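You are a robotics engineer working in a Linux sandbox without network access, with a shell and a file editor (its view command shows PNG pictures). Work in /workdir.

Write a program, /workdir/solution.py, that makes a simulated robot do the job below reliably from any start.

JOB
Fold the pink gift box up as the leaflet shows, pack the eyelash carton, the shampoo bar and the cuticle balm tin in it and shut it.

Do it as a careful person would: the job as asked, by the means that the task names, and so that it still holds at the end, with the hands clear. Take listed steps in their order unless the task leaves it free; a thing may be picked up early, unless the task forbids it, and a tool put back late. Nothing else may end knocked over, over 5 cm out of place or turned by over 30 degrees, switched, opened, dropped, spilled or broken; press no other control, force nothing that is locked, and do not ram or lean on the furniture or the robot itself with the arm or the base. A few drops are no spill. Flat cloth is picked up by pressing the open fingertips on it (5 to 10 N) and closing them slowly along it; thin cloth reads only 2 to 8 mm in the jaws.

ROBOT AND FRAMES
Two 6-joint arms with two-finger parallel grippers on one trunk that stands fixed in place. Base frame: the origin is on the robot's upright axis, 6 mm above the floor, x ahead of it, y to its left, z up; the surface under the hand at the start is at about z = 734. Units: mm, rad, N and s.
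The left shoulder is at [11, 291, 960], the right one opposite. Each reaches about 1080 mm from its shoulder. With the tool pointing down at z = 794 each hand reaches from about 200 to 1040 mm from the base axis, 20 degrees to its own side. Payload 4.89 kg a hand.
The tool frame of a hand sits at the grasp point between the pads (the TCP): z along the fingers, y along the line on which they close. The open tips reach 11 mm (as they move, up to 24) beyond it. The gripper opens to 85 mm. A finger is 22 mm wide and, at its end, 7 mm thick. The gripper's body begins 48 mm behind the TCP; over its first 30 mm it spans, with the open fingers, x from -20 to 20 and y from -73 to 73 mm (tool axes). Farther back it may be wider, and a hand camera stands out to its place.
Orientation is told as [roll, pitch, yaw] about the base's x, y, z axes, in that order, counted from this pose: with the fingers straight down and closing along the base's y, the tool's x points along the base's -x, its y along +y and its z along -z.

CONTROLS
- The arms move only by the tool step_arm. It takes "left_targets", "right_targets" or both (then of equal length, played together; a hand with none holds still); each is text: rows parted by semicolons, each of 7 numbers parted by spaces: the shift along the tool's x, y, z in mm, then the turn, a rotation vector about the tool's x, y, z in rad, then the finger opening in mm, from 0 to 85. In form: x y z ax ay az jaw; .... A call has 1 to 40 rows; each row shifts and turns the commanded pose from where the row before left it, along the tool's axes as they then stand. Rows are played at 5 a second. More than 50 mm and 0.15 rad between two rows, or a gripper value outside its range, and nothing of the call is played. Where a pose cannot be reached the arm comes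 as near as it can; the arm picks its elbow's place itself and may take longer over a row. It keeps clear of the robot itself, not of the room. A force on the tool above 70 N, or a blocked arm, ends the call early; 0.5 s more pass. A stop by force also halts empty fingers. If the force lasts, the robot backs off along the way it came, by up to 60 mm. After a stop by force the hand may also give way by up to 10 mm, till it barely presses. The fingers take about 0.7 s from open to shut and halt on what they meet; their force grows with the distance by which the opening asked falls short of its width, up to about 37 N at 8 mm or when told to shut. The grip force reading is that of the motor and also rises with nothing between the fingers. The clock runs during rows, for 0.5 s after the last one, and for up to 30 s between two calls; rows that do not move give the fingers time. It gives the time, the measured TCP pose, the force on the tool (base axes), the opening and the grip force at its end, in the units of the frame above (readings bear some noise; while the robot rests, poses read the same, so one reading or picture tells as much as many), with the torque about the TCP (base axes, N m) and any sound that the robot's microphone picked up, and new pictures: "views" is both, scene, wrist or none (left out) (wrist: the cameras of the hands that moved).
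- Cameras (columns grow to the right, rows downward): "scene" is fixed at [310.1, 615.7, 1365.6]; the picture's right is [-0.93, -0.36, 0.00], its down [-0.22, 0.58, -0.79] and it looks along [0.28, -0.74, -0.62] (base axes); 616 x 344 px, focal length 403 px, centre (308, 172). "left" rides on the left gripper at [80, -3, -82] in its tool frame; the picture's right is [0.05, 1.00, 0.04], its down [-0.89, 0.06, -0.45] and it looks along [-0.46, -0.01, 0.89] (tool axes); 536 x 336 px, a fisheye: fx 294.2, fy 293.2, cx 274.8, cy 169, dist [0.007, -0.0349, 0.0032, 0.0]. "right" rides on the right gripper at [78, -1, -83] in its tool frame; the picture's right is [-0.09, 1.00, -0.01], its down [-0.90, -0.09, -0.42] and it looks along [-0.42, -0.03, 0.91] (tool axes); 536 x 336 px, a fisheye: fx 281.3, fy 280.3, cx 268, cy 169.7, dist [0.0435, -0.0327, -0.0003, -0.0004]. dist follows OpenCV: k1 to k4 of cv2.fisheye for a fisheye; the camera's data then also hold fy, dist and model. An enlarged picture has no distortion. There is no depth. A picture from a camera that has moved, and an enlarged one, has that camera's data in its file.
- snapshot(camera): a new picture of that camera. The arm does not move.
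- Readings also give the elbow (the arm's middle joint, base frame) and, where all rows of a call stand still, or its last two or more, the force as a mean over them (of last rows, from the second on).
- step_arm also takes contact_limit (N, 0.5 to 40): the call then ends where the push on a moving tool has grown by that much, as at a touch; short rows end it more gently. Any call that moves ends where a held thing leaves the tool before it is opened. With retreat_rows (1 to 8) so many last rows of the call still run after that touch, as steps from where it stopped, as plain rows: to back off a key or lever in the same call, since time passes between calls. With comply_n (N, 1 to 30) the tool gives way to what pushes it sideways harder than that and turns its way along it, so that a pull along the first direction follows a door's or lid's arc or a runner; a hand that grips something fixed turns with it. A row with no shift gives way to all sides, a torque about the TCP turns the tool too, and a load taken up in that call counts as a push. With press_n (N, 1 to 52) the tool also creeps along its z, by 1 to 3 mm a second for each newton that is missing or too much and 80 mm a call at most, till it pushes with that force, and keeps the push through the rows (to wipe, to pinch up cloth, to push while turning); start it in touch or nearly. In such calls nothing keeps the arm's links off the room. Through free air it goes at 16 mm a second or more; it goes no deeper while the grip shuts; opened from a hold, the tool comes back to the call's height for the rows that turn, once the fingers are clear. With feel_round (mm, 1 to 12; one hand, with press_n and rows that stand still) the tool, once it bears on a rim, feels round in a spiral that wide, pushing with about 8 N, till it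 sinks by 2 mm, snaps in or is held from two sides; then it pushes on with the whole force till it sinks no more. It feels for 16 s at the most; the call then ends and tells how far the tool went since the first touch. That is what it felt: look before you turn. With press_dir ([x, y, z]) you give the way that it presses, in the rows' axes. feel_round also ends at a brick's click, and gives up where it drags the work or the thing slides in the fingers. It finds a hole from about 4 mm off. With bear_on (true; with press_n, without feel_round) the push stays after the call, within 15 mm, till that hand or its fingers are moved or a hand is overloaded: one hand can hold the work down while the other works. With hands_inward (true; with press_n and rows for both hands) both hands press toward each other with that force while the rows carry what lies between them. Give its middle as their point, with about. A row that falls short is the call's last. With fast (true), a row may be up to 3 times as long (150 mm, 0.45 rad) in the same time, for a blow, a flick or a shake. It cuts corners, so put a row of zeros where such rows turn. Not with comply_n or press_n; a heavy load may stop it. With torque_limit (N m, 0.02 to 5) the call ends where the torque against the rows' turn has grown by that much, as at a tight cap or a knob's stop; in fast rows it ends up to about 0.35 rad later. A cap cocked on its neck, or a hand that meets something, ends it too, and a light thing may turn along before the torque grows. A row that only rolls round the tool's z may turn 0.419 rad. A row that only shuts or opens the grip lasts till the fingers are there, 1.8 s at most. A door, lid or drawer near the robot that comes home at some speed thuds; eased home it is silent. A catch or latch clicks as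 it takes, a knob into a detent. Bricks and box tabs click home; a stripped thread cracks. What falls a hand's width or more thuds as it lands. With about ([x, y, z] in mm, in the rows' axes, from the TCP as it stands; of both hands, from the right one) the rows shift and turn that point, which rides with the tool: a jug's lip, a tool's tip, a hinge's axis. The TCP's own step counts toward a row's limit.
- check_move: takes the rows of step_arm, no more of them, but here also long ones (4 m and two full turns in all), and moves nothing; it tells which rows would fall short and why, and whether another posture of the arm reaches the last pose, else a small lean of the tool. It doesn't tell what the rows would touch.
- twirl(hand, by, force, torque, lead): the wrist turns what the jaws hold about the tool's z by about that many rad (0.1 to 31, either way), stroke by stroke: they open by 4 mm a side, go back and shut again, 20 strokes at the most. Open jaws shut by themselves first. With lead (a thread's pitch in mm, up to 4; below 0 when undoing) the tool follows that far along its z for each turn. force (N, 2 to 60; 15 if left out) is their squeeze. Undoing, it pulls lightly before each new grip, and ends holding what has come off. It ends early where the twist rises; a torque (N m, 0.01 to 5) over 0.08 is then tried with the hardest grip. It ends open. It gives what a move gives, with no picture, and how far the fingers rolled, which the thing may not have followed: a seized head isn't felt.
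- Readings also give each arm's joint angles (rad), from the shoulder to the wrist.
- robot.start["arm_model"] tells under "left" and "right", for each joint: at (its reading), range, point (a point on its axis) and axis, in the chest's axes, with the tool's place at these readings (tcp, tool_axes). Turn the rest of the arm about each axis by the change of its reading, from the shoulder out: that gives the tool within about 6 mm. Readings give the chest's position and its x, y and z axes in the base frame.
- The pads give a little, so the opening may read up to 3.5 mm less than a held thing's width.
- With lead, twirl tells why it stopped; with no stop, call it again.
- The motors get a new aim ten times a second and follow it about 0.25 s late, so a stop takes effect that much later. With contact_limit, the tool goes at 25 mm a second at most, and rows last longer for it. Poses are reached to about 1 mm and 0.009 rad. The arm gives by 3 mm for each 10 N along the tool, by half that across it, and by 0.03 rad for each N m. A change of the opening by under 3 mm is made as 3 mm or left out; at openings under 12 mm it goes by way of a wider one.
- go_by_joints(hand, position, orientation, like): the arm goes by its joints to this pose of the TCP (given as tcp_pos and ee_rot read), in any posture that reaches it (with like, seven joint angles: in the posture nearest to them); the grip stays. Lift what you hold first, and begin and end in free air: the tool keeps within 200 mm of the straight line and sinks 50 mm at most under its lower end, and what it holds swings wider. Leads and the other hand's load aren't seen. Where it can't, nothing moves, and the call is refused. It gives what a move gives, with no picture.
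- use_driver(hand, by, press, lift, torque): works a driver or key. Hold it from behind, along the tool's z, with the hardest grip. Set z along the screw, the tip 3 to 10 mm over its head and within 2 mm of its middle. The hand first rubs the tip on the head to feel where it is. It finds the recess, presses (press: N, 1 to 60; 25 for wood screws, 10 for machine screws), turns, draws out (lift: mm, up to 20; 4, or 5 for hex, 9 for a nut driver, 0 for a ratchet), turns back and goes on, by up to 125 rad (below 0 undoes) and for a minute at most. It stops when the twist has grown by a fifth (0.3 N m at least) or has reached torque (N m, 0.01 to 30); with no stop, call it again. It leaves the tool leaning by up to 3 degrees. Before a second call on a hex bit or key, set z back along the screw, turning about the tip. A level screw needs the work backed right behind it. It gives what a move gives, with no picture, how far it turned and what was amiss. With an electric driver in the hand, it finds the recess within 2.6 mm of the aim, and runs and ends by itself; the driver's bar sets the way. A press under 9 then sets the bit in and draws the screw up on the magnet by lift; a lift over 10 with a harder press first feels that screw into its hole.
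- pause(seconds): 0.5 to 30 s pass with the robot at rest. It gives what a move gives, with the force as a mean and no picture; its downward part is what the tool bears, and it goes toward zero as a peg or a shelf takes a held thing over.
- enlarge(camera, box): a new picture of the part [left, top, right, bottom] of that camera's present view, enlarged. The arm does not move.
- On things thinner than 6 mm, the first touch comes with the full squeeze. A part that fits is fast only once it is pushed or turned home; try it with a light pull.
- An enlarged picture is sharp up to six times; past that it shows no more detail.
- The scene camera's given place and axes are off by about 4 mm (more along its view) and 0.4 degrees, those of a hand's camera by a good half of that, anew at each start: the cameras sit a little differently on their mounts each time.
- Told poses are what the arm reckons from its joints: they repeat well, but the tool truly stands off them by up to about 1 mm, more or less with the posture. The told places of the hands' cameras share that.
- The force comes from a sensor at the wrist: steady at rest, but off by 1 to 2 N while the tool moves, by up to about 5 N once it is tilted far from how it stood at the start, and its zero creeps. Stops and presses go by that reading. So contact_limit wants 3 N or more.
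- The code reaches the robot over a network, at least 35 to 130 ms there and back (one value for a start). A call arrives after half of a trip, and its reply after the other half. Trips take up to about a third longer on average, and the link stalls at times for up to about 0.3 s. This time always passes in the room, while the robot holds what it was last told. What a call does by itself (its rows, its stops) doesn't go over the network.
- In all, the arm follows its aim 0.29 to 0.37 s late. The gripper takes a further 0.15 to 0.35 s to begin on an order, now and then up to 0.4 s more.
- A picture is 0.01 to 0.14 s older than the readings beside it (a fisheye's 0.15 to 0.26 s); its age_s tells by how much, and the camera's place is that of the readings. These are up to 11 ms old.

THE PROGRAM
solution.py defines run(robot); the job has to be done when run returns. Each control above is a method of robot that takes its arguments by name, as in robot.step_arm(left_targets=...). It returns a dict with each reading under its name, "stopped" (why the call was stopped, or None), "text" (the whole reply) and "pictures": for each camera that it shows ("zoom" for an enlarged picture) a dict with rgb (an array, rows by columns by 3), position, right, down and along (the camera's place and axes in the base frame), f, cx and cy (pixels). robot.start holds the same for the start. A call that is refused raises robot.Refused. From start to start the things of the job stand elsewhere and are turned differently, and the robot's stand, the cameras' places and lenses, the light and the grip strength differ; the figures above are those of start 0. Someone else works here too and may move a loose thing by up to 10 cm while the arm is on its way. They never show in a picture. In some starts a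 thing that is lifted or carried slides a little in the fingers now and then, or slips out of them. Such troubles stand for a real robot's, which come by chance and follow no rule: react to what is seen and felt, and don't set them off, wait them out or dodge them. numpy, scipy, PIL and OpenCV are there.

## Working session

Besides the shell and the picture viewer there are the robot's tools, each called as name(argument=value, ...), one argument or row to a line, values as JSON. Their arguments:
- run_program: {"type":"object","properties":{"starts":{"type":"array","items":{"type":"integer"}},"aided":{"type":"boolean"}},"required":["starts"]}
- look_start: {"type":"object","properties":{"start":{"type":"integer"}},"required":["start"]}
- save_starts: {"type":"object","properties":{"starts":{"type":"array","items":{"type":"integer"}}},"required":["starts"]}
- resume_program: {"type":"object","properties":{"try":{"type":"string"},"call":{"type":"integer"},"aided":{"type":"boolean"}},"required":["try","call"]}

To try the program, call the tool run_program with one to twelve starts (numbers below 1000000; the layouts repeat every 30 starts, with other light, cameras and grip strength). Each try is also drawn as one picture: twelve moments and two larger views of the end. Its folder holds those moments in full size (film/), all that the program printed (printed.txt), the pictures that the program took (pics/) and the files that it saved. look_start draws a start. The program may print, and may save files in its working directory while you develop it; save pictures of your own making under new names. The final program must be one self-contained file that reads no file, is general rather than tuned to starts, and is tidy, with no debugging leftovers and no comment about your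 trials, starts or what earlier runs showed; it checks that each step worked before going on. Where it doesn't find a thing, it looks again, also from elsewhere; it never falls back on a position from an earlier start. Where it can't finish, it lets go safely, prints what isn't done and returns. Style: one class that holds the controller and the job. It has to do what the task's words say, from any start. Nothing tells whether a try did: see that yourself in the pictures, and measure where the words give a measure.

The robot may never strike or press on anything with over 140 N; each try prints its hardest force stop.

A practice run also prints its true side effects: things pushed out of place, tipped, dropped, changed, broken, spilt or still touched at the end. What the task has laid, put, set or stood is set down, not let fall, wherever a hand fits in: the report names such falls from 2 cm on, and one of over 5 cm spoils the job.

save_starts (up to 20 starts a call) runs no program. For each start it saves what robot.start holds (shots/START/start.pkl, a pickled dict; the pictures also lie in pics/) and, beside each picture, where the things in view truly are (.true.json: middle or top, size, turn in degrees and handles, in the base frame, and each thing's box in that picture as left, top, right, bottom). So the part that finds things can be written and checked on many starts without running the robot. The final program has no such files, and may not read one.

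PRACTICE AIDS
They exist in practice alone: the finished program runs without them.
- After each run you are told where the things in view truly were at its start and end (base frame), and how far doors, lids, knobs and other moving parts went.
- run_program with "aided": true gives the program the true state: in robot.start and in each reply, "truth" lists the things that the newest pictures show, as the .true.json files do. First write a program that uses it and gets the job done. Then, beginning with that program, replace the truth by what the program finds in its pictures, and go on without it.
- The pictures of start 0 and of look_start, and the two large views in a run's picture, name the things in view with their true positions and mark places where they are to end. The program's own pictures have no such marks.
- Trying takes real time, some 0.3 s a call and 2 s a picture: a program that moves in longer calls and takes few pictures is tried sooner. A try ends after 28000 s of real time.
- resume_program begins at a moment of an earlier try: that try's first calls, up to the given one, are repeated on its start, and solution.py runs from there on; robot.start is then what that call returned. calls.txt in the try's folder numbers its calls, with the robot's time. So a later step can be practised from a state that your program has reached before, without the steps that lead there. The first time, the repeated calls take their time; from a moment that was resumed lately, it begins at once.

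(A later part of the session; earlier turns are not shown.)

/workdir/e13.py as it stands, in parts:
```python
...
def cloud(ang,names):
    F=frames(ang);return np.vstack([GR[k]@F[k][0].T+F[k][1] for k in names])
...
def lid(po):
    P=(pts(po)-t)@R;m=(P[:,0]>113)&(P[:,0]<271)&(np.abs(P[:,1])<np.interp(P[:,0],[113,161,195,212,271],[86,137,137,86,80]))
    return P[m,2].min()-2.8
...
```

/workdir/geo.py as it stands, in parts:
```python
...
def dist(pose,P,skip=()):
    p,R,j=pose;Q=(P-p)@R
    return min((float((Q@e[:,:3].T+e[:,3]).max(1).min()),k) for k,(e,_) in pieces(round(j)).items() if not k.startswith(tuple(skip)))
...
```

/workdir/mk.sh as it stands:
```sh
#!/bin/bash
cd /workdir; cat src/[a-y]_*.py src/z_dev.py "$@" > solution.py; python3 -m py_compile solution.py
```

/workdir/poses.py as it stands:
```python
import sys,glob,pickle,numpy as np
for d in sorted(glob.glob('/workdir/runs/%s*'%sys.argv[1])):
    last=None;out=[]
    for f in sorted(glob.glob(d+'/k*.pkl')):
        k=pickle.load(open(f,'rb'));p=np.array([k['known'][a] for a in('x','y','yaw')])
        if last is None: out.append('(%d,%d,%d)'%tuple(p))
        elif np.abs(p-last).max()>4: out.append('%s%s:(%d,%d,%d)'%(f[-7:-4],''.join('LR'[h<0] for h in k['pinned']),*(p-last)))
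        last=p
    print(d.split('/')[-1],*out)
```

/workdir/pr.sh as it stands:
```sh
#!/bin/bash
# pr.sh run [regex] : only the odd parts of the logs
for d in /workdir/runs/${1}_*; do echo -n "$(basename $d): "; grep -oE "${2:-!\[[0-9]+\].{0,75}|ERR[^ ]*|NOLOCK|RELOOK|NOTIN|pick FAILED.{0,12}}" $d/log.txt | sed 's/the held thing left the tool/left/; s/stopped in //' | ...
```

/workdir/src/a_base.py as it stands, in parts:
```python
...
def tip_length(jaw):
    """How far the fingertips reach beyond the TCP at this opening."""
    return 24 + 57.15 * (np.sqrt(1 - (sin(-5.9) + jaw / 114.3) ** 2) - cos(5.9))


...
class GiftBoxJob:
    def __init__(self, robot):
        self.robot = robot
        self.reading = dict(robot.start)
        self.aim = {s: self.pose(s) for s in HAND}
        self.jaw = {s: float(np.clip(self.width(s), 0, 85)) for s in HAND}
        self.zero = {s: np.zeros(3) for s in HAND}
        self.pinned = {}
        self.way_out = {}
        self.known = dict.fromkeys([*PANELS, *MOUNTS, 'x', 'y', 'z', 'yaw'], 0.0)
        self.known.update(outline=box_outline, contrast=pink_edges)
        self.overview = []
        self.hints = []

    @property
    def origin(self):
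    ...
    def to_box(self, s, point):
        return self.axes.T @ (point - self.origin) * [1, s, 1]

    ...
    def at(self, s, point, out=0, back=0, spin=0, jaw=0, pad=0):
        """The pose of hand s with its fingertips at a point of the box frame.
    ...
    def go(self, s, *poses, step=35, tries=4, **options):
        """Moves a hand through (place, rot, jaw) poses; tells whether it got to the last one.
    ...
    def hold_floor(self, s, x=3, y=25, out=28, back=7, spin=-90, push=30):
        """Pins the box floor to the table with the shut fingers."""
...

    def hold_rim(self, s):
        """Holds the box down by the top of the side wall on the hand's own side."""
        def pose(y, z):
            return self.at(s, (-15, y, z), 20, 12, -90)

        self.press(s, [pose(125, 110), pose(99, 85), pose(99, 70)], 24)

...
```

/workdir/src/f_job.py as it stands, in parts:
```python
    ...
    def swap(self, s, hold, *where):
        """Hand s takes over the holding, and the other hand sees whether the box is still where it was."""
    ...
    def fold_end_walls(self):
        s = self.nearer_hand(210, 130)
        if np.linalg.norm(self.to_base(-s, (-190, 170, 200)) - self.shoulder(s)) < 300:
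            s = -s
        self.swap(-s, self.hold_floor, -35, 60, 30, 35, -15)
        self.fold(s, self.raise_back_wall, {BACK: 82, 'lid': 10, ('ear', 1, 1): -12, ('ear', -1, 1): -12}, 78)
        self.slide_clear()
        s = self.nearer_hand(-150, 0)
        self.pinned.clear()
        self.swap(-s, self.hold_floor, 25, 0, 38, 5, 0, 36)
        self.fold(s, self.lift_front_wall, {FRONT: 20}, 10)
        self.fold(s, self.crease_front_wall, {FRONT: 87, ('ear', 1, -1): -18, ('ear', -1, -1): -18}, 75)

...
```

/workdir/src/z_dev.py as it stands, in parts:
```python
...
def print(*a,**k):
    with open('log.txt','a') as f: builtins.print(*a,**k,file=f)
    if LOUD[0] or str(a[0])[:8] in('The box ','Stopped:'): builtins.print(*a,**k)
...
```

```bash
cd /workdir && cp -r src bak/src_050 && python3 - <<'E'
import re
p='src/a_base.py';t=open(p).read()
t=t.replace('''    def hold_rim(self, s):''','''    def hold_by_back_wall(self, s):
        """Pins the floor clear of the front wall's swing; the hand leans on the lid only once the box is fast."""
        self.hold_floor(s, 25, 3, 37, 24, 0, 36)
        place, rot = self.aim[s]
        self.go(s, self.at(s, self.to_box(s, place + rot[:, 2] * tip_length(0)) - [0, 0, 2], 37, 9))
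        self.pinned[s] = (*self.aim[s], 0)

    def hold_rim(self, s):''')
t=t.replace("        self.hints = []\n","        self.hints = []\n        self.stopped_at = None\n")
open(p,'w').write(t)
p='src/f_job.py';t=open(p).read()
t=t.replace("self.swap(-s, self.hold_floor, 25, 0, 38, 5, 0, 36)","self.swap(-s, self.hold_by_back_wall)")
open(p,'w').write(t)
E
cat >> e13.py <<'E'
E
python3 - <<'E'
import sys;sys.path.insert(0,'/workdir')
exec(open('/workdir/e13.py').read().split('for v in[')[0])
FU=np.vstack([cloud(dict(fw=a,rfe=e),['fw','rfe']) for a in(80,88) for e in(-20,88)])
SD=cloud(dict(row=90,rwt=90,riw=90),['row','rwt','riw'])
for v in[(3,25,28,7,-90),(3,25,28,10,-90),(3,25,28,12,-90),(0,25,28,10,-90),(6,25,28,14,-90)]:
    po=at(s,(v[0],v[1],7),*v[2:]);print(v,round(lid(po)),dist(po,FU),dist(po,SD))
E
```

```text
(3, 25, 28, 7, -90) -4 (0.6114955365807369, 'knuck+1') (10.00795740049351, 'link-1')
(3, 25, 28, 10, -90) 1 (-2.830659295999613, 'knuck+1') (10.007957400493517, 'link-1')
(3, 25, 28, 12, -90) 4 (-4.942371739331471, 'knuck+1') (10.00795740049351, 'link-1')
(0, 25, 28, 10, -90) 4 (-4.577153777772813, 'knuck+1') (10.007957400493517, 'link-1')
(6, 25, 28, 14, -90) 4 (-6.016835810281679, 'knuck+1') (10.007957400493517, 'link+1')
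```

```bash
cd /workdir && grep -n "hold_by_back_wall" src/*.py && ./mk.sh t_full.py && tail -3 solution.py
```

```text
src/a_base.py:487:    def hold_by_back_wall(self, s):
src/f_job.py:40:        self.swap(-s, self.hold_by_back_wall)
        s.overview=[s.smoothed(s.note(s.robot.snapshot(camera='scene'))['pictures']['scene'])];s.changes()
def run(robot):
    Log(robot).run()
```

run_program(
  starts=[1,16,107,228,1000,2012,3005,4002,5024],
  aided=true,
)

```text
start 1: the program ran to its end; ended at 1026 s after 501 calls; force stops 0; side effects: none; picture: runs/051_start1/film.png
truly, at the start (base frame, mm): pink gift box middle [703.0, 63.0, 734.0], turned -84.0 degrees; eyelash carton middle [660.0, -215.0, 746.0], turned 178.0 degrees; pink gift box inside top [707.0, 64.0, 735.0], turned -84.0 degrees; shampoo bar middle [635.0, -294.0, 748.0], turned -49.0 degrees; cuticle balm tin middle [638.0, -400.0, 747.0], turned 166.0 degrees; pink gift box left front ear middle [610.0, 168.0, 734.0], turned to -0.0 degrees (shut 90.0, open 0.0); pink gift box front wall middle [620.0, 55.0, 734.0], turned to 0.0 degrees (shut 90.0, open 0.0); pink gift box left outer wall middle [691.0, 186.0, 734.0], turned to -0.0 degrees (shut 90.0, open 0.0); pink gift box left wall top middle [688.0, 218.0, 734.0], turned to 0.0 degrees (shut 90.0, open 0.0); pink gift box left inner wall middle [685.0, 250.0, 734.0], turned to 0.0 degrees (shut 90.0, open 0.0); gift goods board middle [650.0, -296.0, 735.0], turned 0.0 degrees; pink gift box left back ear middle [774.0, 184.0, 734.0], turned to 0.0 degrees (shut 90.0, open 0.0); pink gift box right front ear middle [632.0, -58.0, 734.0], turned to -0.0 degrees (shut 90.0, open 0.0); pink gift box back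 wall middle [786.0, 71.0, 734.0], turned to -0.0 degrees (shut 90.0, open 0.0); pink gift box right outer wall middle [715.0, -59.0, 734.0], turned to -0.0 degrees (shut 90.0, open 0.0); pink gift box right wall top middle [718.0, -92.0, 734.0], turned to 0.0 degrees (shut 90.0, open 0.0)
truly, at the end (base frame, mm): pink gift box middle [721.0, 67.0, 734.0], turned -87.0 degrees; eyelash carton middle [723.0, 76.0, 763.0], turned -87.0 degrees; pink gift box inside top [725.0, 67.0, 735.0], turned -87.0 degrees; shampoo bar middle [738.0, 32.0, 746.0], turned 2.0 degrees; cuticle balm tin middle [732.0, 102.0, 744.0], turned -156.0 degrees; pink gift box right wall top middle [726.0, -23.0, 793.0], turned to 93.6 degrees (shut 90.0, open 0.0); pink gift box left wall top middle [717.0, 157.0, 793.0], turned to 94.3 degrees (shut 90.0, open 0.0); pink gift box right front ear middle [695.0, -24.0, 762.0], turned to 89.5 degrees (shut 90.0, open 0.0); pink gift box left front ear middle [687.0, 156.0, 762.0], turned to 89.5 degrees (shut 90.0, open 0.0); pink gift box right outer wall middle [726.0, -26.0, 764.0], turned to 89.5 degrees (shut 90.0, open 0.0); pink gift box left outer wall middle [717.0, 161.0, 764.0], turned to 89.6 degrees (shut 90.0, open 0.0); pink gift box right lid wing middle [726.0, -15.0, 769.0], turned to 90.7 degrees (shut 90.0, open 0.0); pink gift box right inner wall middle [725.0, -19.0, 764.0], turned to 85.7 degrees (shut 90.0, open 0.0); pink gift box left inner wall middle [718.0, 153.0, 764.0], turned to 85.0 degrees (shut 90.0, open 0.0); pink gift box left lid wing middle [719.0, 148.0, 769.0], turned to 93.2 degrees (shut 90.0, open 0.0); pink gift box right back ear middle [755.0, -22.0, 762.0], turned to 89.5 degrees (shut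 90.0, open 0.0)
truly, parts that move: pink gift box left front ear turns from 90 (shut) to 0 (open) degrees: -0 at the start, -49.7 to 152 on the way, 89.5 at the end; pink gift box front wall turns from 90 (shut) to 0 (open) degrees: 0 at the start, 0 to 152.3 on the way, 89.3 at the end; pink gift box left outer wall turns from 90 (shut) to 0 (open) degrees: -0 at the start, -0 to 90.7 on the way, 89.6 at the end; pink gift box left wall top turns from 90 (shut) to 0 (open) degrees: 0 at the start, -0.3 to 97.8 on the way, 94.3 at the end; pink gift box left inner wall turns from 90 (shut) to 0 (open) degrees: 0 at the start, 0 to 110.3 on the way, 85 at the end; pink gift box left back ear turns from 90 (shut) to 0 (open) degrees: 0 at the start, -26.4 to 150.5 on the way, 89.5 at the end; pink gift box right front ear turns from 90 (shut) to 0 (open) degrees: -0 at the start, -49.7 to 151.4 on the way, 89.5 at the end; pink gift box back wall turns from 90 (shut) to 0 (open) degrees: -0 at the start, -0 to 145.9 on the way, 91.1 at the end
The box is folded, packed and shut.

start 16: the program ran to its end; ended at 920 s after 492 calls; force stops 0; side effects: none; picture: runs/051_start16/film.png
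truly, at the start (base frame, mm): pink gift box middle [627.0, 118.0, 740.0], turned -88.0 degrees; eyelash carton middle [752.0, -147.0, 753.0], turned -173.0 degrees; pink gift box inside top [631.0, 119.0, 742.0], turned -88.0 degrees; shampoo bar middle [760.0, -217.0, 754.0], turned -5.0 degrees; cuticle balm tin middle [792.0, -305.0, 754.0], turned -166.0 degrees; pink gift box left back ear middle [706.0, 235.0, 740.0], turned to 0.0 degrees (shut 90.0, open 0.0); pink gift box left outer wall middle [623.0, 241.0, 740.0], turned to -0.0 degrees (shut 90.0, open 0.0); pink gift box back wall middle [711.0, 121.0, 740.0], turned to -0.0 degrees (shut 90.0, open 0.0); pink gift box left lid wing middle [790.0, 228.0, 740.0], turned to 0.0 degrees (shut 90.0, open 0.0); pink gift box left wall top middle [622.0, 274.0, 740.0], turned to 0.0 degrees (shut 90.0, open 0.0); pink gift box left inner wall middle [621.0, 307.0, 740.0], turned to 0.0 degrees (shut 90.0, open 0.0); pink gift box lid middle [793.0, 124.0, 740.0], turned to -0.0 degrees (shut 90.0, open 0.0); pink gift box left front ear middle [542.0, 229.0, 740.0], turned to -0.0 degrees (shut 90.0, open 0.0); pink gift box front wall middle [544.0, 116.0, 740.0], turned to 0.0 degrees (shut 90.0, open 0.0); pink gift box tuck flap middle [871.0, 127.0, 740.0], turned to -0.0 degrees (shut 90.0, open 0.0); pink gift box right back ear middle [713.0, 8.0, 740.0], turned to 0.0 degrees (shut 90.0, open 0.0)
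truly, at the end (base frame, mm): pink gift box middle [641.0, 120.0, 740.0], turned -91.0 degrees; eyelash carton middle [642.0, 128.0, 768.0], turned -91.0 degrees; pink gift box inside top [645.0, 120.0, 742.0], turned -91.0 degrees; shampoo bar middle [654.0, 82.0, 751.0], turned -2.0 degrees; cuticle balm tin middle [653.0, 153.0, 751.0], turned -138.0 degrees; pink gift box left wall top middle [643.0, 210.0, 799.0], turned to 93.2 degrees (shut 90.0, open 0.0); pink gift box right wall top middle [640.0, 30.0, 799.0], turned to 92.9 degrees (shut 90.0, open 0.0); pink gift box left front ear middle [612.0, 211.0, 769.0], turned to 89.5 degrees (shut 90.0, open 0.0); pink gift box right front ear middle [609.0, 31.0, 769.0], turned to 89.5 degrees (shut 90.0, open 0.0); pink gift box left outer wall middle [643.0, 214.0, 770.0], turned to 89.5 degrees (shut 90.0, open 0.0); pink gift box right outer wall middle [640.0, 27.0, 770.0], turned to 89.5 degrees (shut 90.0, open 0.0); pink gift box left inner wall middle [643.0, 207.0, 770.0], turned to 86.1 degrees (shut 90.0, open 0.0); pink gift box left lid wing middle [644.0, 201.0, 775.0], turned to 93.3 degrees (shut 90.0, open 0.0); pink gift box right inner wall middle [640.0, 34.0, 770.0], turned to 86.4 degrees (shut 90.0, open 0.0); pink gift box right lid wing middle [641.0, 39.0, 775.0], turned to 92.9 degrees (shut 90.0, open 0.0); pink gift box left back ear middle [673.0, 210.0, 768.0], turned to 89.5 degrees (shut 90.0, open 0.0)
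truly, parts that move: pink gift box left back ear turns from 90 (shut) to 0 (open) degrees: 0 at the start, -27.9 to 149.4 on the way, 89.5 at the end; pink gift box left outer wall turns from 90 (shut) to 0 (open) degrees: -0 at the start, -0 to 90.8 on the way, 89.5 at the end; pink gift box back wall turns from 90 (shut) to 0 (open) degrees: -0 at the start, -0 to 146.6 on the way, 91 at the end; pink gift box left lid wing turns from 90 (shut) to 0 (open) degrees: 0 at the start, -0.6 to 158.4 on the way, 93.3 at the end; pink gift box left wall top turns from 90 (shut) to 0 (open) degrees: 0 at the start, -0.1 to 96 on the way, 93.2 at the end; pink gift box left inner wall turns from 90 (shut) to 0 (open) degrees: 0 at the start, 0 to 110.3 on the way, 86.1 at the end; pink gift box lid turns from 90 (shut) to 0 (open) degrees: -0 at the start, -48.5 to 91.4 on the way, 91.4 at the end; pink gift box left front ear turns from 90 (shut) to 0 (open) degrees: -0 at the start, -43.9 to 152.8 on the way, 89.5 at the end
The box is folded, packed and shut.

start 107: the program ran to its end; ended at 928 s after 473 calls; force stops 0; side effects: none; picture: runs/051_start107/film.png
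truly, at the start (base frame, mm): pink gift box middle [568.0, -23.0, 750.0], turned -66.0 degrees; eyelash carton middle [436.0, -352.0, 763.0], turned 92.0 degrees; pink gift box inside top [572.0, -21.0, 751.0], turned -66.0 degrees; shampoo bar middle [534.0, -346.0, 764.0], turned -124.0 degrees; cuticle balm tin middle [615.0, -328.0, 763.0], turned 25.0 degrees; pink gift box back wall middle [645.0, 12.0, 750.0], turned to -0.0 degrees (shut 90.0, open 0.0); pink gift box left back ear middle [596.0, 115.0, 750.0], turned to 0.0 degrees (shut 90.0, open 0.0); pink gift box left lid wing middle [676.0, 140.0, 750.0], turned to 0.0 degrees (shut 90.0, open 0.0); pink gift box lid middle [719.0, 46.0, 750.0], turned to -0.0 degrees (shut 90.0, open 0.0); pink gift box left outer wall middle [517.0, 89.0, 750.0], turned to -0.0 degrees (shut 90.0, open 0.0); pink gift box tuck flap middle [790.0, 78.0, 750.0], turned to -0.0 degrees (shut 90.0, open 0.0); pink gift box left wall top middle [504.0, 119.0, 750.0], turned to 0.0 degrees (shut 90.0, open 0.0); pink gift box right lid wing middle [762.0, -48.0, 750.0], turned to 0.0 degrees (shut 90.0, open 0.0); pink gift box right back ear middle [690.0, -92.0, 750.0], turned to 0.0 degrees (shut 90.0, open 0.0); pink gift box left inner wall middle [490.0, 148.0, 750.0], turned to 0.0 degrees (shut 90.0, open 0.0); pink gift box front wall middle [493.0, -57.0, 750.0], turned to 0.0 degrees (shut 90.0, open 0.0)
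truly, at the end (base frame, mm): pink gift box middle [583.0, -19.0, 750.0], turned -65.0 degrees; eyelash carton middle [580.0, -10.0, 779.0], turned 114.0 degrees; pink gift box inside top [587.0, -17.0, 751.0], turned -65.0 degrees; shampoo bar middle [609.0, -46.0, 762.0], turned -156.0 degrees; cuticle balm tin middle [579.0, 16.0, 760.0], turned 78.0 degrees; pink gift box left wall top middle [546.0, 63.0, 809.0], turned to 92.7 degrees (shut 90.0, open 0.0); pink gift box right wall top middle [621.0, -101.0, 809.0], turned to 93.8 degrees (shut 90.0, open 0.0); pink gift box left front ear middle [518.0, 50.0, 778.0], turned to 89.5 degrees (shut 90.0, open 0.0); pink gift box right front ear middle [593.0, -113.0, 778.0], turned to 89.5 degrees (shut 90.0, open 0.0); pink gift box left outer wall middle [544.0, 66.0, 780.0], turned to 89.5 degrees (shut 90.0, open 0.0); pink gift box right outer wall middle [622.0, -104.0, 780.0], turned to 89.6 degrees (shut 90.0, open 0.0); pink gift box left inner wall middle [547.0, 60.0, 780.0], turned to 86.6 degrees (shut 90.0, open 0.0); pink gift box left lid wing middle [550.0, 56.0, 785.0], turned to 91.6 degrees (shut 90.0, open 0.0); pink gift box right inner wall middle [619.0, -97.0, 780.0], turned to 85.5 degrees (shut 90.0, open 0.0); pink gift box right lid wing middle [618.0, -92.0, 785.0], turned to 92.7 degrees (shut 90.0, open 0.0); pink gift box left back ear middle [573.0, 76.0, 778.0], turned to 89.5 degrees (shut 90.0, open 0.0)
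truly, parts that move: pink gift box back wall turns from 90 (shut) to 0 (open) degrees: -0 at the start, -0 to 145.8 on the way, 91 at the end; pink gift box left back ear turns from 90 (shut) to 0 (open) degrees: 0 at the start, -26 to 147.5 on the way, 89.5 at the end; pink gift box left lid wing turns from 90 (shut) to 0 (open) degrees: 0 at the start, -0.9 to 155.7 on the way, 91.6 at the end; pink gift box lid turns from 90 (shut) to 0 (open) degrees: -0 at the start, -48.8 to 91.5 on the way, 91.5 at the end; pink gift box left outer wall turns from 90 (shut) to 0 (open) degrees: -0 at the start, -0 to 90.5 on the way, 89.5 at the end; pink gift box tuck flap turns from 90 (shut) to 0 (open) degrees: -0 at the start, -0.3 to 107.9 on the way, 88.1 at the end; pink gift box left wall top turns from 90 (shut) to 0 (open) degrees: 0 at the start, -0.2 to 96 on the way, 92.7 at the end; pink gift box right lid wing turns from 90 (shut) to 0 (open) degrees: 0 at the start, -0.8 to 156.9 on the way, 92.7 at the end
The box is folded, packed and shut.

start 228: the program ran to its end; ended at 987 s after 514 calls; force stops 0; side effects: none; picture: runs/051_start228/film.png
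truly, at the start (base frame, mm): pink gift box middle [744.0, 232.0, 740.0], turned -106.0 degrees; eyelash carton middle [775.0, -252.0, 753.0], turned 62.0 degrees; pink gift box inside top [748.0, 231.0, 742.0], turned -106.0 degrees; shampoo bar middle [687.0, -209.0, 754.0], turned -69.0 degrees; cuticle balm tin middle [578.0, -186.0, 754.0], turned 79.0 degrees; gift goods board middle [679.0, -226.0, 742.0], turned -109.0 degrees; pink gift box left front ear middle [697.0, 364.0, 740.0], turned to -0.0 degrees (shut 90.0, open 0.0); pink gift box left outer wall middle [778.0, 350.0, 740.0], turned to -0.0 degrees (shut 90.0, open 0.0); pink gift box left wall top middle [787.0, 382.0, 740.0], turned to 0.0 degrees (shut 90.0, open 0.0); pink gift box left inner wall middle [796.0, 413.0, 740.0], turned to 0.0 degrees (shut 90.0, open 0.0); pink gift box front wall middle [664.0, 255.0, 740.0], turned to 0.0 degrees (shut 90.0, open 0.0); pink gift box left back ear middle [855.0, 319.0, 740.0], turned to 0.0 degrees (shut 90.0, open 0.0); pink gift box back wall middle [825.0, 209.0, 740.0], turned to -0.0 degrees (shut 90.0, open 0.0); pink gift box right front ear middle [634.0, 145.0, 740.0], turned to -0.0 degrees (shut 90.0, open 0.0); pink gift box left lid wing middle [932.0, 286.0, 740.0], turned to 0.0 degrees (shut 90.0, open 0.0); pink gift box right outer wall middle [711.0, 113.0, 740.0], turned to -0.0 degrees (shut 90.0, open 0.0)
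truly, at the end (base frame, mm): pink gift box middle [758.0, 230.0, 740.0], turned -110.0 degrees; eyelash carton middle [763.0, 238.0, 768.0], turned 70.0 degrees; pink gift box inside top [762.0, 229.0, 742.0], turned -110.0 degrees; shampoo bar middle [758.0, 190.0, 751.0], turned -20.0 degrees; cuticle balm tin middle [776.0, 258.0, 751.0], turned 75.0 degrees; pink gift box right wall top middle [727.0, 145.0, 800.0], turned to 87.4 degrees (shut 90.0, open 0.0); pink gift box left wall top middle [789.0, 315.0, 799.0], turned to 93.7 degrees (shut 90.0, open 0.0); pink gift box right front ear middle [698.0, 156.0, 769.0], turned to 89.5 degrees (shut 90.0, open 0.0); pink gift box left front ear middle [760.0, 325.0, 769.0], turned to 89.5 degrees (shut 90.0, open 0.0); pink gift box right outer wall middle [726.0, 142.0, 770.0], turned to 89.5 degrees (shut 90.0, open 0.0); pink gift box left outer wall middle [790.0, 318.0, 770.0], turned to 89.5 degrees (shut 90.0, open 0.0); pink gift box right inner wall middle [728.0, 149.0, 771.0], turned to 91.9 degrees (shut 90.0, open 0.0); pink gift box right lid wing middle [731.0, 153.0, 776.0], turned to 90.6 degrees (shut 90.0, open 0.0); pink gift box left inner wall middle [787.0, 311.0, 770.0], turned to 85.6 degrees (shut 90.0, open 0.0); pink gift box left lid wing middle [786.0, 306.0, 776.0], turned to 92.6 degrees (shut 90.0, open 0.0); pink gift box right back ear middle [755.0, 135.0, 768.0], turned to 89.5 degrees (shut 90.0, open 0.0)
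truly, parts that move: pink gift box left front ear turns from 90 (shut) to 0 (open) degrees: -0 at the start, -36.5 to 151 on the way, 89.5 at the end; pink gift box left outer wall turns from 90 (shut) to 0 (open) degrees: -0 at the start, -0 to 90.4 on the way, 89.5 at the end; pink gift box left wall top turns from 90 (shut) to 0 (open) degrees: 0 at the start, -0.3 to 97.6 on the way, 93.7 at the end; pink gift box left inner wall turns from 90 (shut) to 0 (open) degrees: 0 at the start, 0 to 110.2 on the way, 85.6 at the end; pink gift box front wall turns from 90 (shut) to 0 (open) degrees: 0 at the start, 0 to 149 on the way, 89.3 at the end; pink gift box left back ear turns from 90 (shut) to 0 (open) degrees: 0 at the start, -27.9 to 148.7 on the way, 89.5 at the end; pink gift box back wall turns from 90 (shut) to 0 (open) degrees: -0 at the start, -0 to 146.8 on the way, 91.1 at the end; pink gift box right front ear turns from 90 (shut) to 0 (open) degrees: -0 at the start, -36.5 to 150.1 on the way, 89.5 at the end
The box is folded, packed and shut.

start 1000: the program ran to its end; ended at 922 s after 484 calls; force stops 0; side effects: none; picture: runs/051_start1000/film.png
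truly, at the start (base frame, mm): pink gift box middle [668.0, 1.0, 742.0], turned -84.0 degrees; eyelash carton middle [547.0, -307.0, 754.0], turned -86.0 degrees; pink gift box inside top [672.0, 2.0, 743.0], turned -84.0 degrees; shampoo bar middle [642.0, -318.0, 756.0], turned -88.0 degrees; cuticle balm tin middle [708.0, -327.0, 756.0], turned 59.0 degrees; pink gift box left front ear middle [575.0, 106.0, 742.0], turned to -0.0 degrees (shut 90.0, open 0.0); pink gift box front wall middle [585.0, -7.0, 742.0], turned to 0.0 degrees (shut 90.0, open 0.0); pink gift box left outer wall middle [656.0, 124.0, 742.0], turned to -0.0 degrees (shut 90.0, open 0.0); pink gift box left wall top middle [653.0, 156.0, 742.0], turned to 0.0 degrees (shut 90.0, open 0.0); pink gift box left inner wall middle [650.0, 189.0, 742.0], turned to 0.0 degrees (shut 90.0, open 0.0); pink gift box left back ear middle [739.0, 122.0, 742.0], turned to 0.0 degrees (shut 90.0, open 0.0); pink gift box right front ear middle [597.0, -120.0, 742.0], turned to -0.0 degrees (shut 90.0, open 0.0); pink gift box back wall middle [751.0, 9.0, 742.0], turned to -0.0 degrees (shut 90.0, open 0.0); gift goods board middle [640.0, -314.0, 744.0], turned 95.0 degrees; pink gift box right outer wall middle [680.0, -121.0, 742.0], turned to -0.0 degrees (shut 90.0, open 0.0); pink gift box left lid wing middle [823.0, 120.0, 742.0], turned to 0.0 degrees (shut 90.0, open 0.0)
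truly, at the end (base frame, mm): pink gift box middle [685.0, 4.0, 742.0], turned -87.0 degrees; eyelash carton middle [683.0, 13.0, 769.0], turned -87.0 degrees; pink gift box inside top [689.0, 4.0, 743.0], turned -87.0 degrees; shampoo bar middle [696.0, -29.0, 753.0], turned -178.0 degrees; cuticle balm tin middle [692.0, 41.0, 752.0], turned 93.0 degrees; pink gift box right wall top middle [689.0, -86.0, 801.0], turned to 83.8 degrees (shut 90.0, open 0.0); pink gift box left wall top middle [680.0, 94.0, 801.0], turned to 90.8 degrees (shut 90.0, open 0.0); pink gift box right front ear middle [659.0, -88.0, 770.0], turned to 89.5 degrees (shut 90.0, open 0.0); pink gift box right outer wall middle [689.0, -90.0, 772.0], turned to 89.6 degrees (shut 90.0, open 0.0); pink gift box left front ear middle [649.0, 92.0, 770.0], turned to 89.5 degrees (shut 90.0, open 0.0); pink gift box left outer wall middle [680.0, 97.0, 772.0], turned to 89.5 degrees (shut 90.0, open 0.0); pink gift box right inner wall middle [689.0, -82.0, 773.0], turned to 95.5 degrees (shut 90.0, open 0.0); pink gift box right lid wing middle [690.0, -77.0, 777.0], turned to 93.4 degrees (shut 90.0, open 0.0); pink gift box left inner wall middle [680.0, 90.0, 772.0], turned to 88.5 degrees (shut 90.0, open 0.0); pink gift box left lid wing middle [681.0, 85.0, 777.0], turned to 91.4 degrees (shut 90.0, open 0.0); gift goods board middle [640.0, -314.0, 744.0], turned 95.0 degrees
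truly, parts that move: pink gift box left front ear turns from 90 (shut) to 0 (open) degrees: -0 at the start, -46.9 to 152.6 on the way, 89.5 at the end; pink gift box front wall turns from 90 (shut) to 0 (open) degrees: 0 at the start, 0 to 151.6 on the way, 89.3 at the end; pink gift box left outer wall turns from 90 (shut) to 0 (open) degrees: -0 at the start, -0 to 90.5 on the way, 89.5 at the end; pink gift box left wall top turns from 90 (shut) to 0 (open) degrees: 0 at the start, -0.3 to 93.9 on the way, 90.8 at the end; pink gift box left inner wall turns from 90 (shut) to 0 (open) degrees: 0 at the start, 0 to 108.4 on the way, 88.5 at the end; pink gift box left back ear turns from 90 (shut) to 0 (open) degrees: 0 at the start, -25.4 to 148 on the way, 89.5 at the end; pink gift box right front ear turns from 90 (shut) to 0 (open) degrees: -0 at the start, -46.9 to 154.9 on the way, 89.5 at the end; pink gift box back wall turns from 90 (shut) to 0 (open) degrees: -0 at the start, -0 to 145.6 on the way, 91 at the end
The box is folded, packed and shut.

start 2012: the program ran to its end; ended at 959 s after 492 calls; force stops 0; side effects: none; picture: runs/051_start2012/film.png
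truly, at the start (base frame, mm): pink gift box middle [699.0, 273.0, 743.0], turned -127.0 degrees; eyelash carton middle [711.0, -15.0, 756.0], turned -76.0 degrees; pink gift box inside top [703.0, 270.0, 744.0], turned -127.0 degrees; shampoo bar middle [802.0, -49.0, 756.0], turned -53.0 degrees; cuticle balm tin middle [903.0, -28.0, 756.0], turned 119.0 degrees; pink gift box front wall middle [633.0, 322.0, 743.0], turned to 0.0 degrees (shut 90.0, open 0.0); pink gift box right inner wall middle [587.0, 121.0, 743.0], turned to 0.0 degrees (shut 90.0, open 0.0); pink gift box right front ear middle [566.0, 230.0, 743.0], turned to -0.0 degrees (shut 90.0, open 0.0); pink gift box left front ear middle [701.0, 413.0, 743.0], turned to -0.0 degrees (shut 90.0, open 0.0); pink gift box right wall top middle [607.0, 147.0, 743.0], turned to 0.0 degrees (shut 90.0, open 0.0); gift goods board middle [806.0, -31.0, 744.0], turned 85.0 degrees; pink gift box right back ear middle [698.0, 132.0, 743.0], turned to 0.0 degrees (shut 90.0, open 0.0); pink gift box right outer wall middle [626.0, 174.0, 743.0], turned to -0.0 degrees (shut 90.0, open 0.0); pink gift box right lid wing middle [771.0, 90.0, 743.0], turned to 0.0 degrees (shut 90.0, open 0.0); pink gift box left outer wall middle [773.0, 371.0, 743.0], turned to -0.0 degrees (shut 90.0, open 0.0); pink gift box left wall top middle [792.0, 398.0, 743.0], turned to 0.0 degrees (shut 90.0, open 0.0)
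truly, at the end (base frame, mm): pink gift box middle [714.0, 267.0, 743.0], turned -127.0 degrees; eyelash carton middle [718.0, 274.0, 771.0], turned -126.0 degrees; pink gift box inside top [718.0, 264.0, 744.0], turned -127.0 degrees; shampoo bar middle [702.0, 230.0, 753.0], turned -36.0 degrees; cuticle balm tin middle [743.0, 290.0, 753.0], turned 98.0 degrees; pink gift box left wall top middle [768.0, 339.0, 802.0], turned to 91.8 degrees (shut 90.0, open 0.0); pink gift box right wall top middle [661.0, 194.0, 802.0], turned to 92.9 degrees (shut 90.0, open 0.0); pink gift box left front ear middle [743.0, 358.0, 771.0], turned to 89.5 degrees (shut 90.0, open 0.0); pink gift box left outer wall middle [770.0, 342.0, 773.0], turned to 89.5 degrees (shut 90.0, open 0.0); pink gift box right front ear middle [636.0, 213.0, 771.0], turned to 89.5 degrees (shut 90.0, open 0.0); pink gift box right outer wall middle [659.0, 192.0, 773.0], turned to 89.5 degrees (shut 90.0, open 0.0); pink gift box left inner wall middle [766.0, 336.0, 773.0], turned to 87.5 degrees (shut 90.0, open 0.0); pink gift box left lid wing middle [763.0, 332.0, 778.0], turned to 92.3 degrees (shut 90.0, open 0.0); pink gift box right lid wing middle [666.0, 201.0, 778.0], turned to 91.2 degrees (shut 90.0, open 0.0); pink gift box right inner wall middle [663.0, 197.0, 773.0], turned to 86.4 degrees (shut 90.0, open 0.0); pink gift box left back ear middle [792.0, 322.0, 771.0], turned to 89.5 degrees (shut 90.0, open 0.0)
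truly, parts that move: pink gift box front wall turns from 90 (shut) to 0 (open) degrees: 0 at the start, 0 to 150.2 on the way, 89.3 at the end; pink gift box right inner wall turns from 90 (shut) to 0 (open) degrees: 0 at the start, 0 to 109.2 on the way, 86.4 at the end; pink gift box right front ear turns from 90 (shut) to 0 (open) degrees: -0 at the start, -41.7 to 151.7 on the way, 89.5 at the end; pink gift box left front ear turns from 90 (shut) to 0 (open) degrees: -0 at the start, -41.7 to 153.6 on the way, 89.5 at the end; pink gift box right wall top turns from 90 (shut) to 0 (open) degrees: 0 at the start, -0.2 to 95.2 on the way, 92.9 at the end; pink gift box right back ear turns from 90 (shut) to 0 (open) degrees: 0 at the start, -23.6 to 148.9 on the way, 89.5 at the end; pink gift box right outer wall turns from 90 (shut) to 0 (open) degrees: -0 at the start, -0 to 90.5 on the way, 89.5 at the end; pink gift box right lid wing turns from 90 (shut) to 0 (open) degrees: 0 at the start, -1.2 to 154.8 on the way, 91.2 at the end
The box is folded, packed and shut.

start 3005: the program ran to its end; ended at 1013 s after 514 calls; force stops 0; side effects: none; picture: runs/051_start3005/film.png
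truly, at the start (base frame, mm): pink gift box middle [569.0, 214.0, 747.0], turned -119.0 degrees; eyelash carton middle [617.0, -182.0, 759.0], turned 100.0 degrees; pink gift box inside top [573.0, 213.0, 748.0], turned -119.0 degrees; shampoo bar middle [646.0, -264.0, 760.0], turned -167.0 degrees; cuticle balm tin middle [661.0, -366.0, 759.0], turned -3.0 degrees; pink gift box front wall middle [496.0, 254.0, 747.0], turned to 0.0 degrees (shut 90.0, open 0.0); pink gift box right outer wall middle [511.0, 106.0, 747.0], turned to -0.0 degrees (shut 90.0, open 0.0); pink gift box right front ear middle [443.0, 154.0, 747.0], turned to -0.0 degrees (shut 90.0, open 0.0); pink gift box right wall top middle [495.0, 78.0, 747.0], turned to 0.0 degrees (shut 90.0, open 0.0); pink gift box back wall middle [643.0, 174.0, 747.0], turned to -0.0 degrees (shut 90.0, open 0.0); pink gift box right back ear middle [587.0, 75.0, 747.0], turned to 0.0 degrees (shut 90.0, open 0.0); pink gift box right inner wall middle [479.0, 49.0, 747.0], turned to 0.0 degrees (shut 90.0, open 0.0); gift goods board middle [642.0, -265.0, 748.0], turned 17.0 degrees; pink gift box left front ear middle [552.0, 354.0, 747.0], turned to -0.0 degrees (shut 90.0, open 0.0); pink gift box left outer wall middle [628.0, 322.0, 747.0], turned to -0.0 degrees (shut 90.0, open 0.0); pink gift box left back ear middle [696.0, 275.0, 747.0], turned to 0.0 degrees (shut 90.0, open 0.0)
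truly, at the end (base frame, mm): pink gift box middle [584.0, 210.0, 747.0], turned -118.0 degrees; eyelash carton middle [589.0, 218.0, 775.0], turned 61.0 degrees; pink gift box inside top [588.0, 208.0, 748.0], turned -118.0 degrees; shampoo bar middle [579.0, 171.0, 758.0], turned 151.0 degrees; cuticle balm tin middle [610.0, 236.0, 756.0], turned -7.0 degrees; pink gift box left wall top middle [626.0, 290.0, 805.0], turned to 93.7 degrees (shut 90.0, open 0.0); pink gift box right wall top middle [542.0, 131.0, 806.0], turned to 92.6 degrees (shut 90.0, open 0.0); pink gift box left front ear middle [599.0, 304.0, 775.0], turned to 89.5 degrees (shut 90.0, open 0.0); pink gift box right front ear middle [515.0, 145.0, 775.0], turned to 89.5 degrees (shut 90.0, open 0.0); pink gift box left outer wall middle [628.0, 293.0, 776.0], turned to 89.5 degrees (shut 90.0, open 0.0); pink gift box right outer wall middle [540.0, 128.0, 776.0], turned to 89.5 degrees (shut 90.0, open 0.0); pink gift box left inner wall middle [625.0, 287.0, 776.0], turned to 85.6 degrees (shut 90.0, open 0.0); pink gift box left lid wing middle [623.0, 281.0, 782.0], turned to 92.8 degrees (shut 90.0, open 0.0); pink gift box right inner wall middle [544.0, 134.0, 776.0], turned to 86.7 degrees (shut 90.0, open 0.0); pink gift box right lid wing middle [547.0, 139.0, 782.0], turned to 93.5 degrees (shut 90.0, open 0.0); pink gift box left back ear middle [653.0, 276.0, 774.0], turned to 89.5 degrees (shut 90.0, open 0.0)
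truly, parts that move: pink gift box front wall turns from 90 (shut) to 0 (open) degrees: 0 at the start, 0 to 151.6 on the way, 89.3 at the end; pink gift box right outer wall turns from 90 (shut) to 0 (open) degrees: -0 at the start, -0 to 90.7 on the way, 89.5 at the end; pink gift box right front ear turns from 90 (shut) to 0 (open) degrees: -0 at the start, -47.1 to 151.2 on the way, 89.5 at the end; pink gift box right wall top turns from 90 (shut) to 0 (open) degrees: 0 at the start, -0.3 to 94.5 on the way, 92.6 at the end; pink gift box back wall turns from 90 (shut) to 0 (open) degrees: -0 at the start, -0 to 145.5 on the way, 91 at the end; pink gift box right back ear turns from 90 (shut) to 0 (open) degrees: 0 at the start, -25.2 to 149.5 on the way, 89.5 at the end; pink gift box right inner wall turns from 90 (shut) to 0 (open) degrees: 0 at the start, 0 to 110.4 on the way, 86.7 at the end; pink gift box left front ear turns from 90 (shut) to 0 (open) degrees: -0 at the start, -47.1 to 153.6 on the way, 89.5 at the end
The box is folded, packed and shut.

start 4002: the program ran to its end; ended at 885 s after 464 calls; force stops 0; side effects: none; picture: runs/051_start4002/film.png
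truly, at the start (base frame, mm): pink gift box middle [670.0, -140.0, 749.0], turned -150.0 degrees; eyelash carton middle [510.0, -405.0, 762.0], turned 48.0 degrees; pink gift box inside top [672.0, -144.0, 751.0], turned -150.0 degrees; shampoo bar middle [603.0, -445.0, 764.0], turned -171.0 degrees; cuticle balm tin middle [625.0, -511.0, 762.0], turned 41.0 degrees; pink gift box right front ear middle [530.0, -127.0, 749.0], turned to -0.0 degrees (shut 90.0, open 0.0); pink gift box front wall middle [628.0, -69.0, 749.0], turned to 0.0 degrees (shut 90.0, open 0.0); gift goods board middle [582.0, -458.0, 751.0], turned 39.0 degrees; pink gift box right outer wall middle [563.0, -202.0, 749.0], turned to -0.0 degrees (shut 90.0, open 0.0); pink gift box right wall top middle [535.0, -219.0, 749.0], turned to 0.0 degrees (shut 90.0, open 0.0); pink gift box right inner wall middle [507.0, -235.0, 749.0], turned to 0.0 degrees (shut 90.0, open 0.0); pink gift box right back ear middle [613.0, -269.0, 749.0], turned to 0.0 degrees (shut 90.0, open 0.0); pink gift box left front ear middle [727.0, -12.0, 749.0], turned to -0.0 degrees (shut 90.0, open 0.0); pink gift box right lid wing middle [664.0, -336.0, 749.0], turned to 0.0 degrees (shut 90.0, open 0.0); pink gift box back wall middle [712.0, -213.0, 749.0], turned to -0.0 degrees (shut 90.0, open 0.0); pink gift box left outer wall middle [776.0, -79.0, 749.0], turned to -0.0 degrees (shut 90.0, open 0.0)
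truly, at the end (base frame, mm): pink gift box middle [680.0, -152.0, 749.0], turned -143.0 degrees; eyelash carton middle [689.0, -146.0, 777.0], turned 37.0 degrees; pink gift box inside top [682.0, -155.0, 751.0], turned -143.0 degrees; shampoo bar middle [661.0, -185.0, 760.0], turned 127.0 degrees; cuticle balm tin middle [714.0, -140.0, 759.0], turned 40.0 degrees; pink gift box right wall top middle [608.0, -206.0, 808.0], turned to 94.0 degrees (shut 90.0, open 0.0); pink gift box left wall top middle [752.0, -97.0, 808.0], turned to 90.5 degrees (shut 90.0, open 0.0); pink gift box right front ear middle [590.0, -182.0, 778.0], turned to 89.5 degrees (shut 90.0, open 0.0); pink gift box left front ear middle [733.0, -72.0, 778.0], turned to 89.5 degrees (shut 90.0, open 0.0); pink gift box right outer wall middle [606.0, -208.0, 779.0], turned to 89.6 degrees (shut 90.0, open 0.0); pink gift box left outer wall middle [754.0, -95.0, 779.0], turned to 89.5 degrees (shut 90.0, open 0.0); pink gift box right lid wing middle [615.0, -202.0, 784.0], turned to 89.0 degrees (shut 90.0, open 0.0); pink gift box right inner wall middle [611.0, -204.0, 779.0], turned to 85.3 degrees (shut 90.0, open 0.0); pink gift box left inner wall middle [749.0, -99.0, 779.0], turned to 88.8 degrees (shut 90.0, open 0.0); pink gift box left lid wing middle [745.0, -103.0, 784.0], turned to 92.8 degrees (shut 90.0, open 0.0); pink gift box right back ear middle [626.0, -230.0, 777.0], turned to 89.5 degrees (shut 90.0, open 0.0)
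truly, parts that move: pink gift box right front ear turns from 90 (shut) to 0 (open) degrees: -0 at the start, -44.6 to 150.6 on the way, 89.5 at the end; pink gift box front wall turns from 90 (shut) to 0 (open) degrees: 0 at the start, 0 to 151 on the way, 89.3 at the end; pink gift box right outer wall turns from 90 (shut) to 0 (open) degrees: -0 at the start, -0 to 90.5 on the way, 89.6 at the end; pink gift box right wall top turns from 90 (shut) to 0 (open) degrees: 0 at the start, -0.2 to 97.6 on the way, 94 at the end; pink gift box right inner wall turns from 90 (shut) to 0 (open) degrees: 0 at the start, 0 to 107.9 on the way, 85.3 at the end; pink gift box right back ear turns from 90 (shut) to 0 (open) degrees: 0 at the start, -27.9 to 150.1 on the way, 89.5 at the end; pink gift box left front ear turns from 90 (shut) to 0 (open) degrees: -0 at the start, -44.6 to 152.8 on the way, 89.5 at the end; pink gift box right lid wing turns from 90 (shut) to 0 (open) degrees: 0 at the start, -1.4 to 155.4 on the way, 89 at the end
The box is folded, packed and shut.

start 5024: the program ran to its end; ended at 943 s after 512 calls; force stops 0; side effects: none; picture: runs/051_start5024/film.png
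truly, at the start (base frame, mm): pink gift box middle [594.0, 345.0, 738.0], turned -51.0 degrees; eyelash carton middle [746.0, -60.0, 751.0], turned 71.0 degrees; pink gift box inside top [597.0, 347.0, 740.0], turned -51.0 degrees; shampoo bar middle [685.0, -33.0, 752.0], turned -120.0 degrees; cuticle balm tin middle [606.0, 23.0, 752.0], turned 156.0 degrees; pink gift box left front ear middle [458.0, 382.0, 738.0], turned to -0.0 degrees (shut 90.0, open 0.0); pink gift box left outer wall middle [516.0, 440.0, 738.0], turned to -0.0 degrees (shut 90.0, open 0.0); pink gift box left wall top middle [496.0, 466.0, 738.0], turned to 0.0 degrees (shut 90.0, open 0.0); pink gift box front wall middle [529.0, 292.0, 738.0], turned to 0.0 degrees (shut 90.0, open 0.0); pink gift box left inner wall middle [476.0, 491.0, 738.0], turned to 0.0 degrees (shut 90.0, open 0.0); pink gift box left back ear middle [586.0, 485.0, 738.0], turned to 0.0 degrees (shut 90.0, open 0.0); pink gift box back wall middle [659.0, 397.0, 738.0], turned to -0.0 degrees (shut 90.0, open 0.0); pink gift box right front ear middle [601.0, 205.0, 738.0], turned to -0.0 degrees (shut 90.0, open 0.0); pink gift box right outer wall middle [671.0, 249.0, 738.0], turned to -0.0 degrees (shut 90.0, open 0.0); pink gift box left lid wing middle [658.0, 529.0, 738.0], turned to 0.0 degrees (shut 90.0, open 0.0); gift goods board middle [693.0, -14.0, 740.0], turned -118.0 degrees
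truly, at the end (base frame, mm): pink gift box middle [605.0, 353.0, 738.0], turned -56.0 degrees; eyelash carton middle [599.0, 361.0, 765.0], turned 123.0 degrees; pink gift box inside top [608.0, 355.0, 740.0], turned -56.0 degrees; shampoo bar middle [635.0, 330.0, 749.0], turned -147.0 degrees; cuticle balm tin middle [596.0, 386.0, 749.0], turned -171.0 degrees; pink gift box left wall top middle [554.0, 428.0, 797.0], turned to 90.7 degrees (shut 90.0, open 0.0); pink gift box right wall top middle [655.0, 278.0, 797.0], turned to 86.6 degrees (shut 90.0, open 0.0); pink gift box left front ear middle [529.0, 410.0, 767.0], turned to 89.5 degrees (shut 90.0, open 0.0); pink gift box left outer wall middle [552.0, 430.0, 768.0], turned to 89.5 degrees (shut 90.0, open 0.0); pink gift box right front ear middle [630.0, 261.0, 767.0], turned to 89.5 degrees (shut 90.0, open 0.0); pink gift box right outer wall middle [657.0, 276.0, 768.0], turned to 89.5 degrees (shut 90.0, open 0.0); pink gift box left inner wall middle [556.0, 425.0, 768.0], turned to 88.6 degrees (shut 90.0, open 0.0); pink gift box left lid wing middle [560.0, 421.0, 773.0], turned to 91.9 degrees (shut 90.0, open 0.0); pink gift box right inner wall middle [653.0, 281.0, 769.0], turned to 92.7 degrees (shut 90.0, open 0.0); pink gift box right lid wing middle [652.0, 286.0, 773.0], turned to 90.4 degrees (shut 90.0, open 0.0); pink gift box left back ear middle [579.0, 444.0, 766.0], turned to 89.5 degrees (shut 90.0, open 0.0)
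truly, parts that move: pink gift box left front ear turns from 90 (shut) to 0 (open) degrees: -0 at the start, -37.2 to 153.9 on the way, 89.5 at the end; pink gift box left outer wall turns from 90 (shut) to 0 (open) degrees: -0 at the start, -0 to 90.7 on the way, 89.5 at the end; pink gift box left wall top turns from 90 (shut) to 0 (open) degrees: 0 at the start, -0.2 to 93.4 on the way, 90.7 at the end; pink gift box front wall turns from 90 (shut) to 0 (open) degrees: 0 at the start, 0 to 149.1 on the way, 89.3 at the end; pink gift box left inner wall turns from 90 (shut) to 0 (open) degrees: 0 at the start, 0 to 108 on the way, 88.6 at the end; pink gift box left back ear turns from 90 (shut) to 0 (open) degrees: 0 at the start, -27.9 to 149.4 on the way, 89.5 at the end; pink gift box back wall turns from 90 (shut) to 0 (open) degrees: -0 at the start, -0 to 146.6 on the way, 91 at the end; pink gift box right front ear turns from 90 (shut) to 0 (open) degrees: -0 at the start, -37.2 to 151.7 on the way, 89.5 at the end
The box is folded, packed and shut.
```

```bash
cd /workdir && cp -r src bak/src_051; ./pr.sh 051; python3 poses.py 051; cat runs/051_start1/log.txt
```

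```text
051_start1: 
051_start1000: 
051_start107: 
051_start16: 
051_start2012: ERR(2,2,0) 

051_start228: 
051_start3005: 
051_start4002: ERR(2,0,0) ERR(3,1,0) 

051_start5024: ERR(0,-2,0) ERR(1,-2,0) 

051_start1 (703,62,5) 079R:(4,0,0)
051_start1000 (667,1,5)
051_start107 (567,-22,24)
051_start16 (626,118,1)
051_start2012 (699,272,-36)
051_start228 (744,231,-15)
051_start3005 (569,214,-28)
051_start4002 (669,-140,-59) 053L:(4,0,0)
051_start5024 (594,342,38)
[20]  z -1.1
[32]  [53] bw=85/86 l=11/11 lbe/-11 rbe/-11
[66] bw/80 [79] fw=18/20
[89] fw=89/89 lfe/-25 rfe/-25
[103] lbe=88/88 lfe=89/90 fw/84
[115]  [129] rbe=88/89 rfe=89/89
[140]  [162] low=43/44 liw=18/15 bw/85 l/8
[174] low=49/51 lwt=53/56 liw=27/24

  ![177] stopped in row 11 (left hand): the held thing left the tool; 
[199] low=90/90 lwt=91/94 liw=90/85
[211]  [227] row=43/0 riw=17/16
[239] row=49/90 rwt=54/56 riw=27/22

  ![242] stopped in row 11 (right hand): the held thing left the tool; 
[264] row=90/90 rwt=91/94 riw=90/86
[275] bw/89 fw/89 [291] rlw=90/91
[303]  [319] llw=92/93
[331] l=-27/-27 tf=57/56
[342]  
shampoo spot600=0.42 spot220=1.30 spot4=1.31 [352] err [-0.6 -0.1 -0.1 -1. ] pick True w0.9 f24.7 spot60=1.82 in (14,-37) ('(15,-36,14)', 0, 0) [383]  
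cuticle spot600=0.20 spot220=0.61 spot4=0.58 [399] err [ 0.1 -0.3  0.  -2.9] pick True w2.3 f22.4 spot60=0.68 in (11,34) ('(12,33,12)', 21, 0) [426]  
eyelash spot600=0.55 spot220=0.87 spot4=1.57 [442] err [ 0.1 -0.5  0.3 -0.4] pick True w-0.1 f6.7 spot60=1.29 in (0,8) ('(1,9,31)', -89, 2) [469]  [480]  
  ![486] stopped in row 5 (left hand): the held thing left the tool; 
[498] l=90/91 tf=90/88
The box is folded, packed and shut.
```

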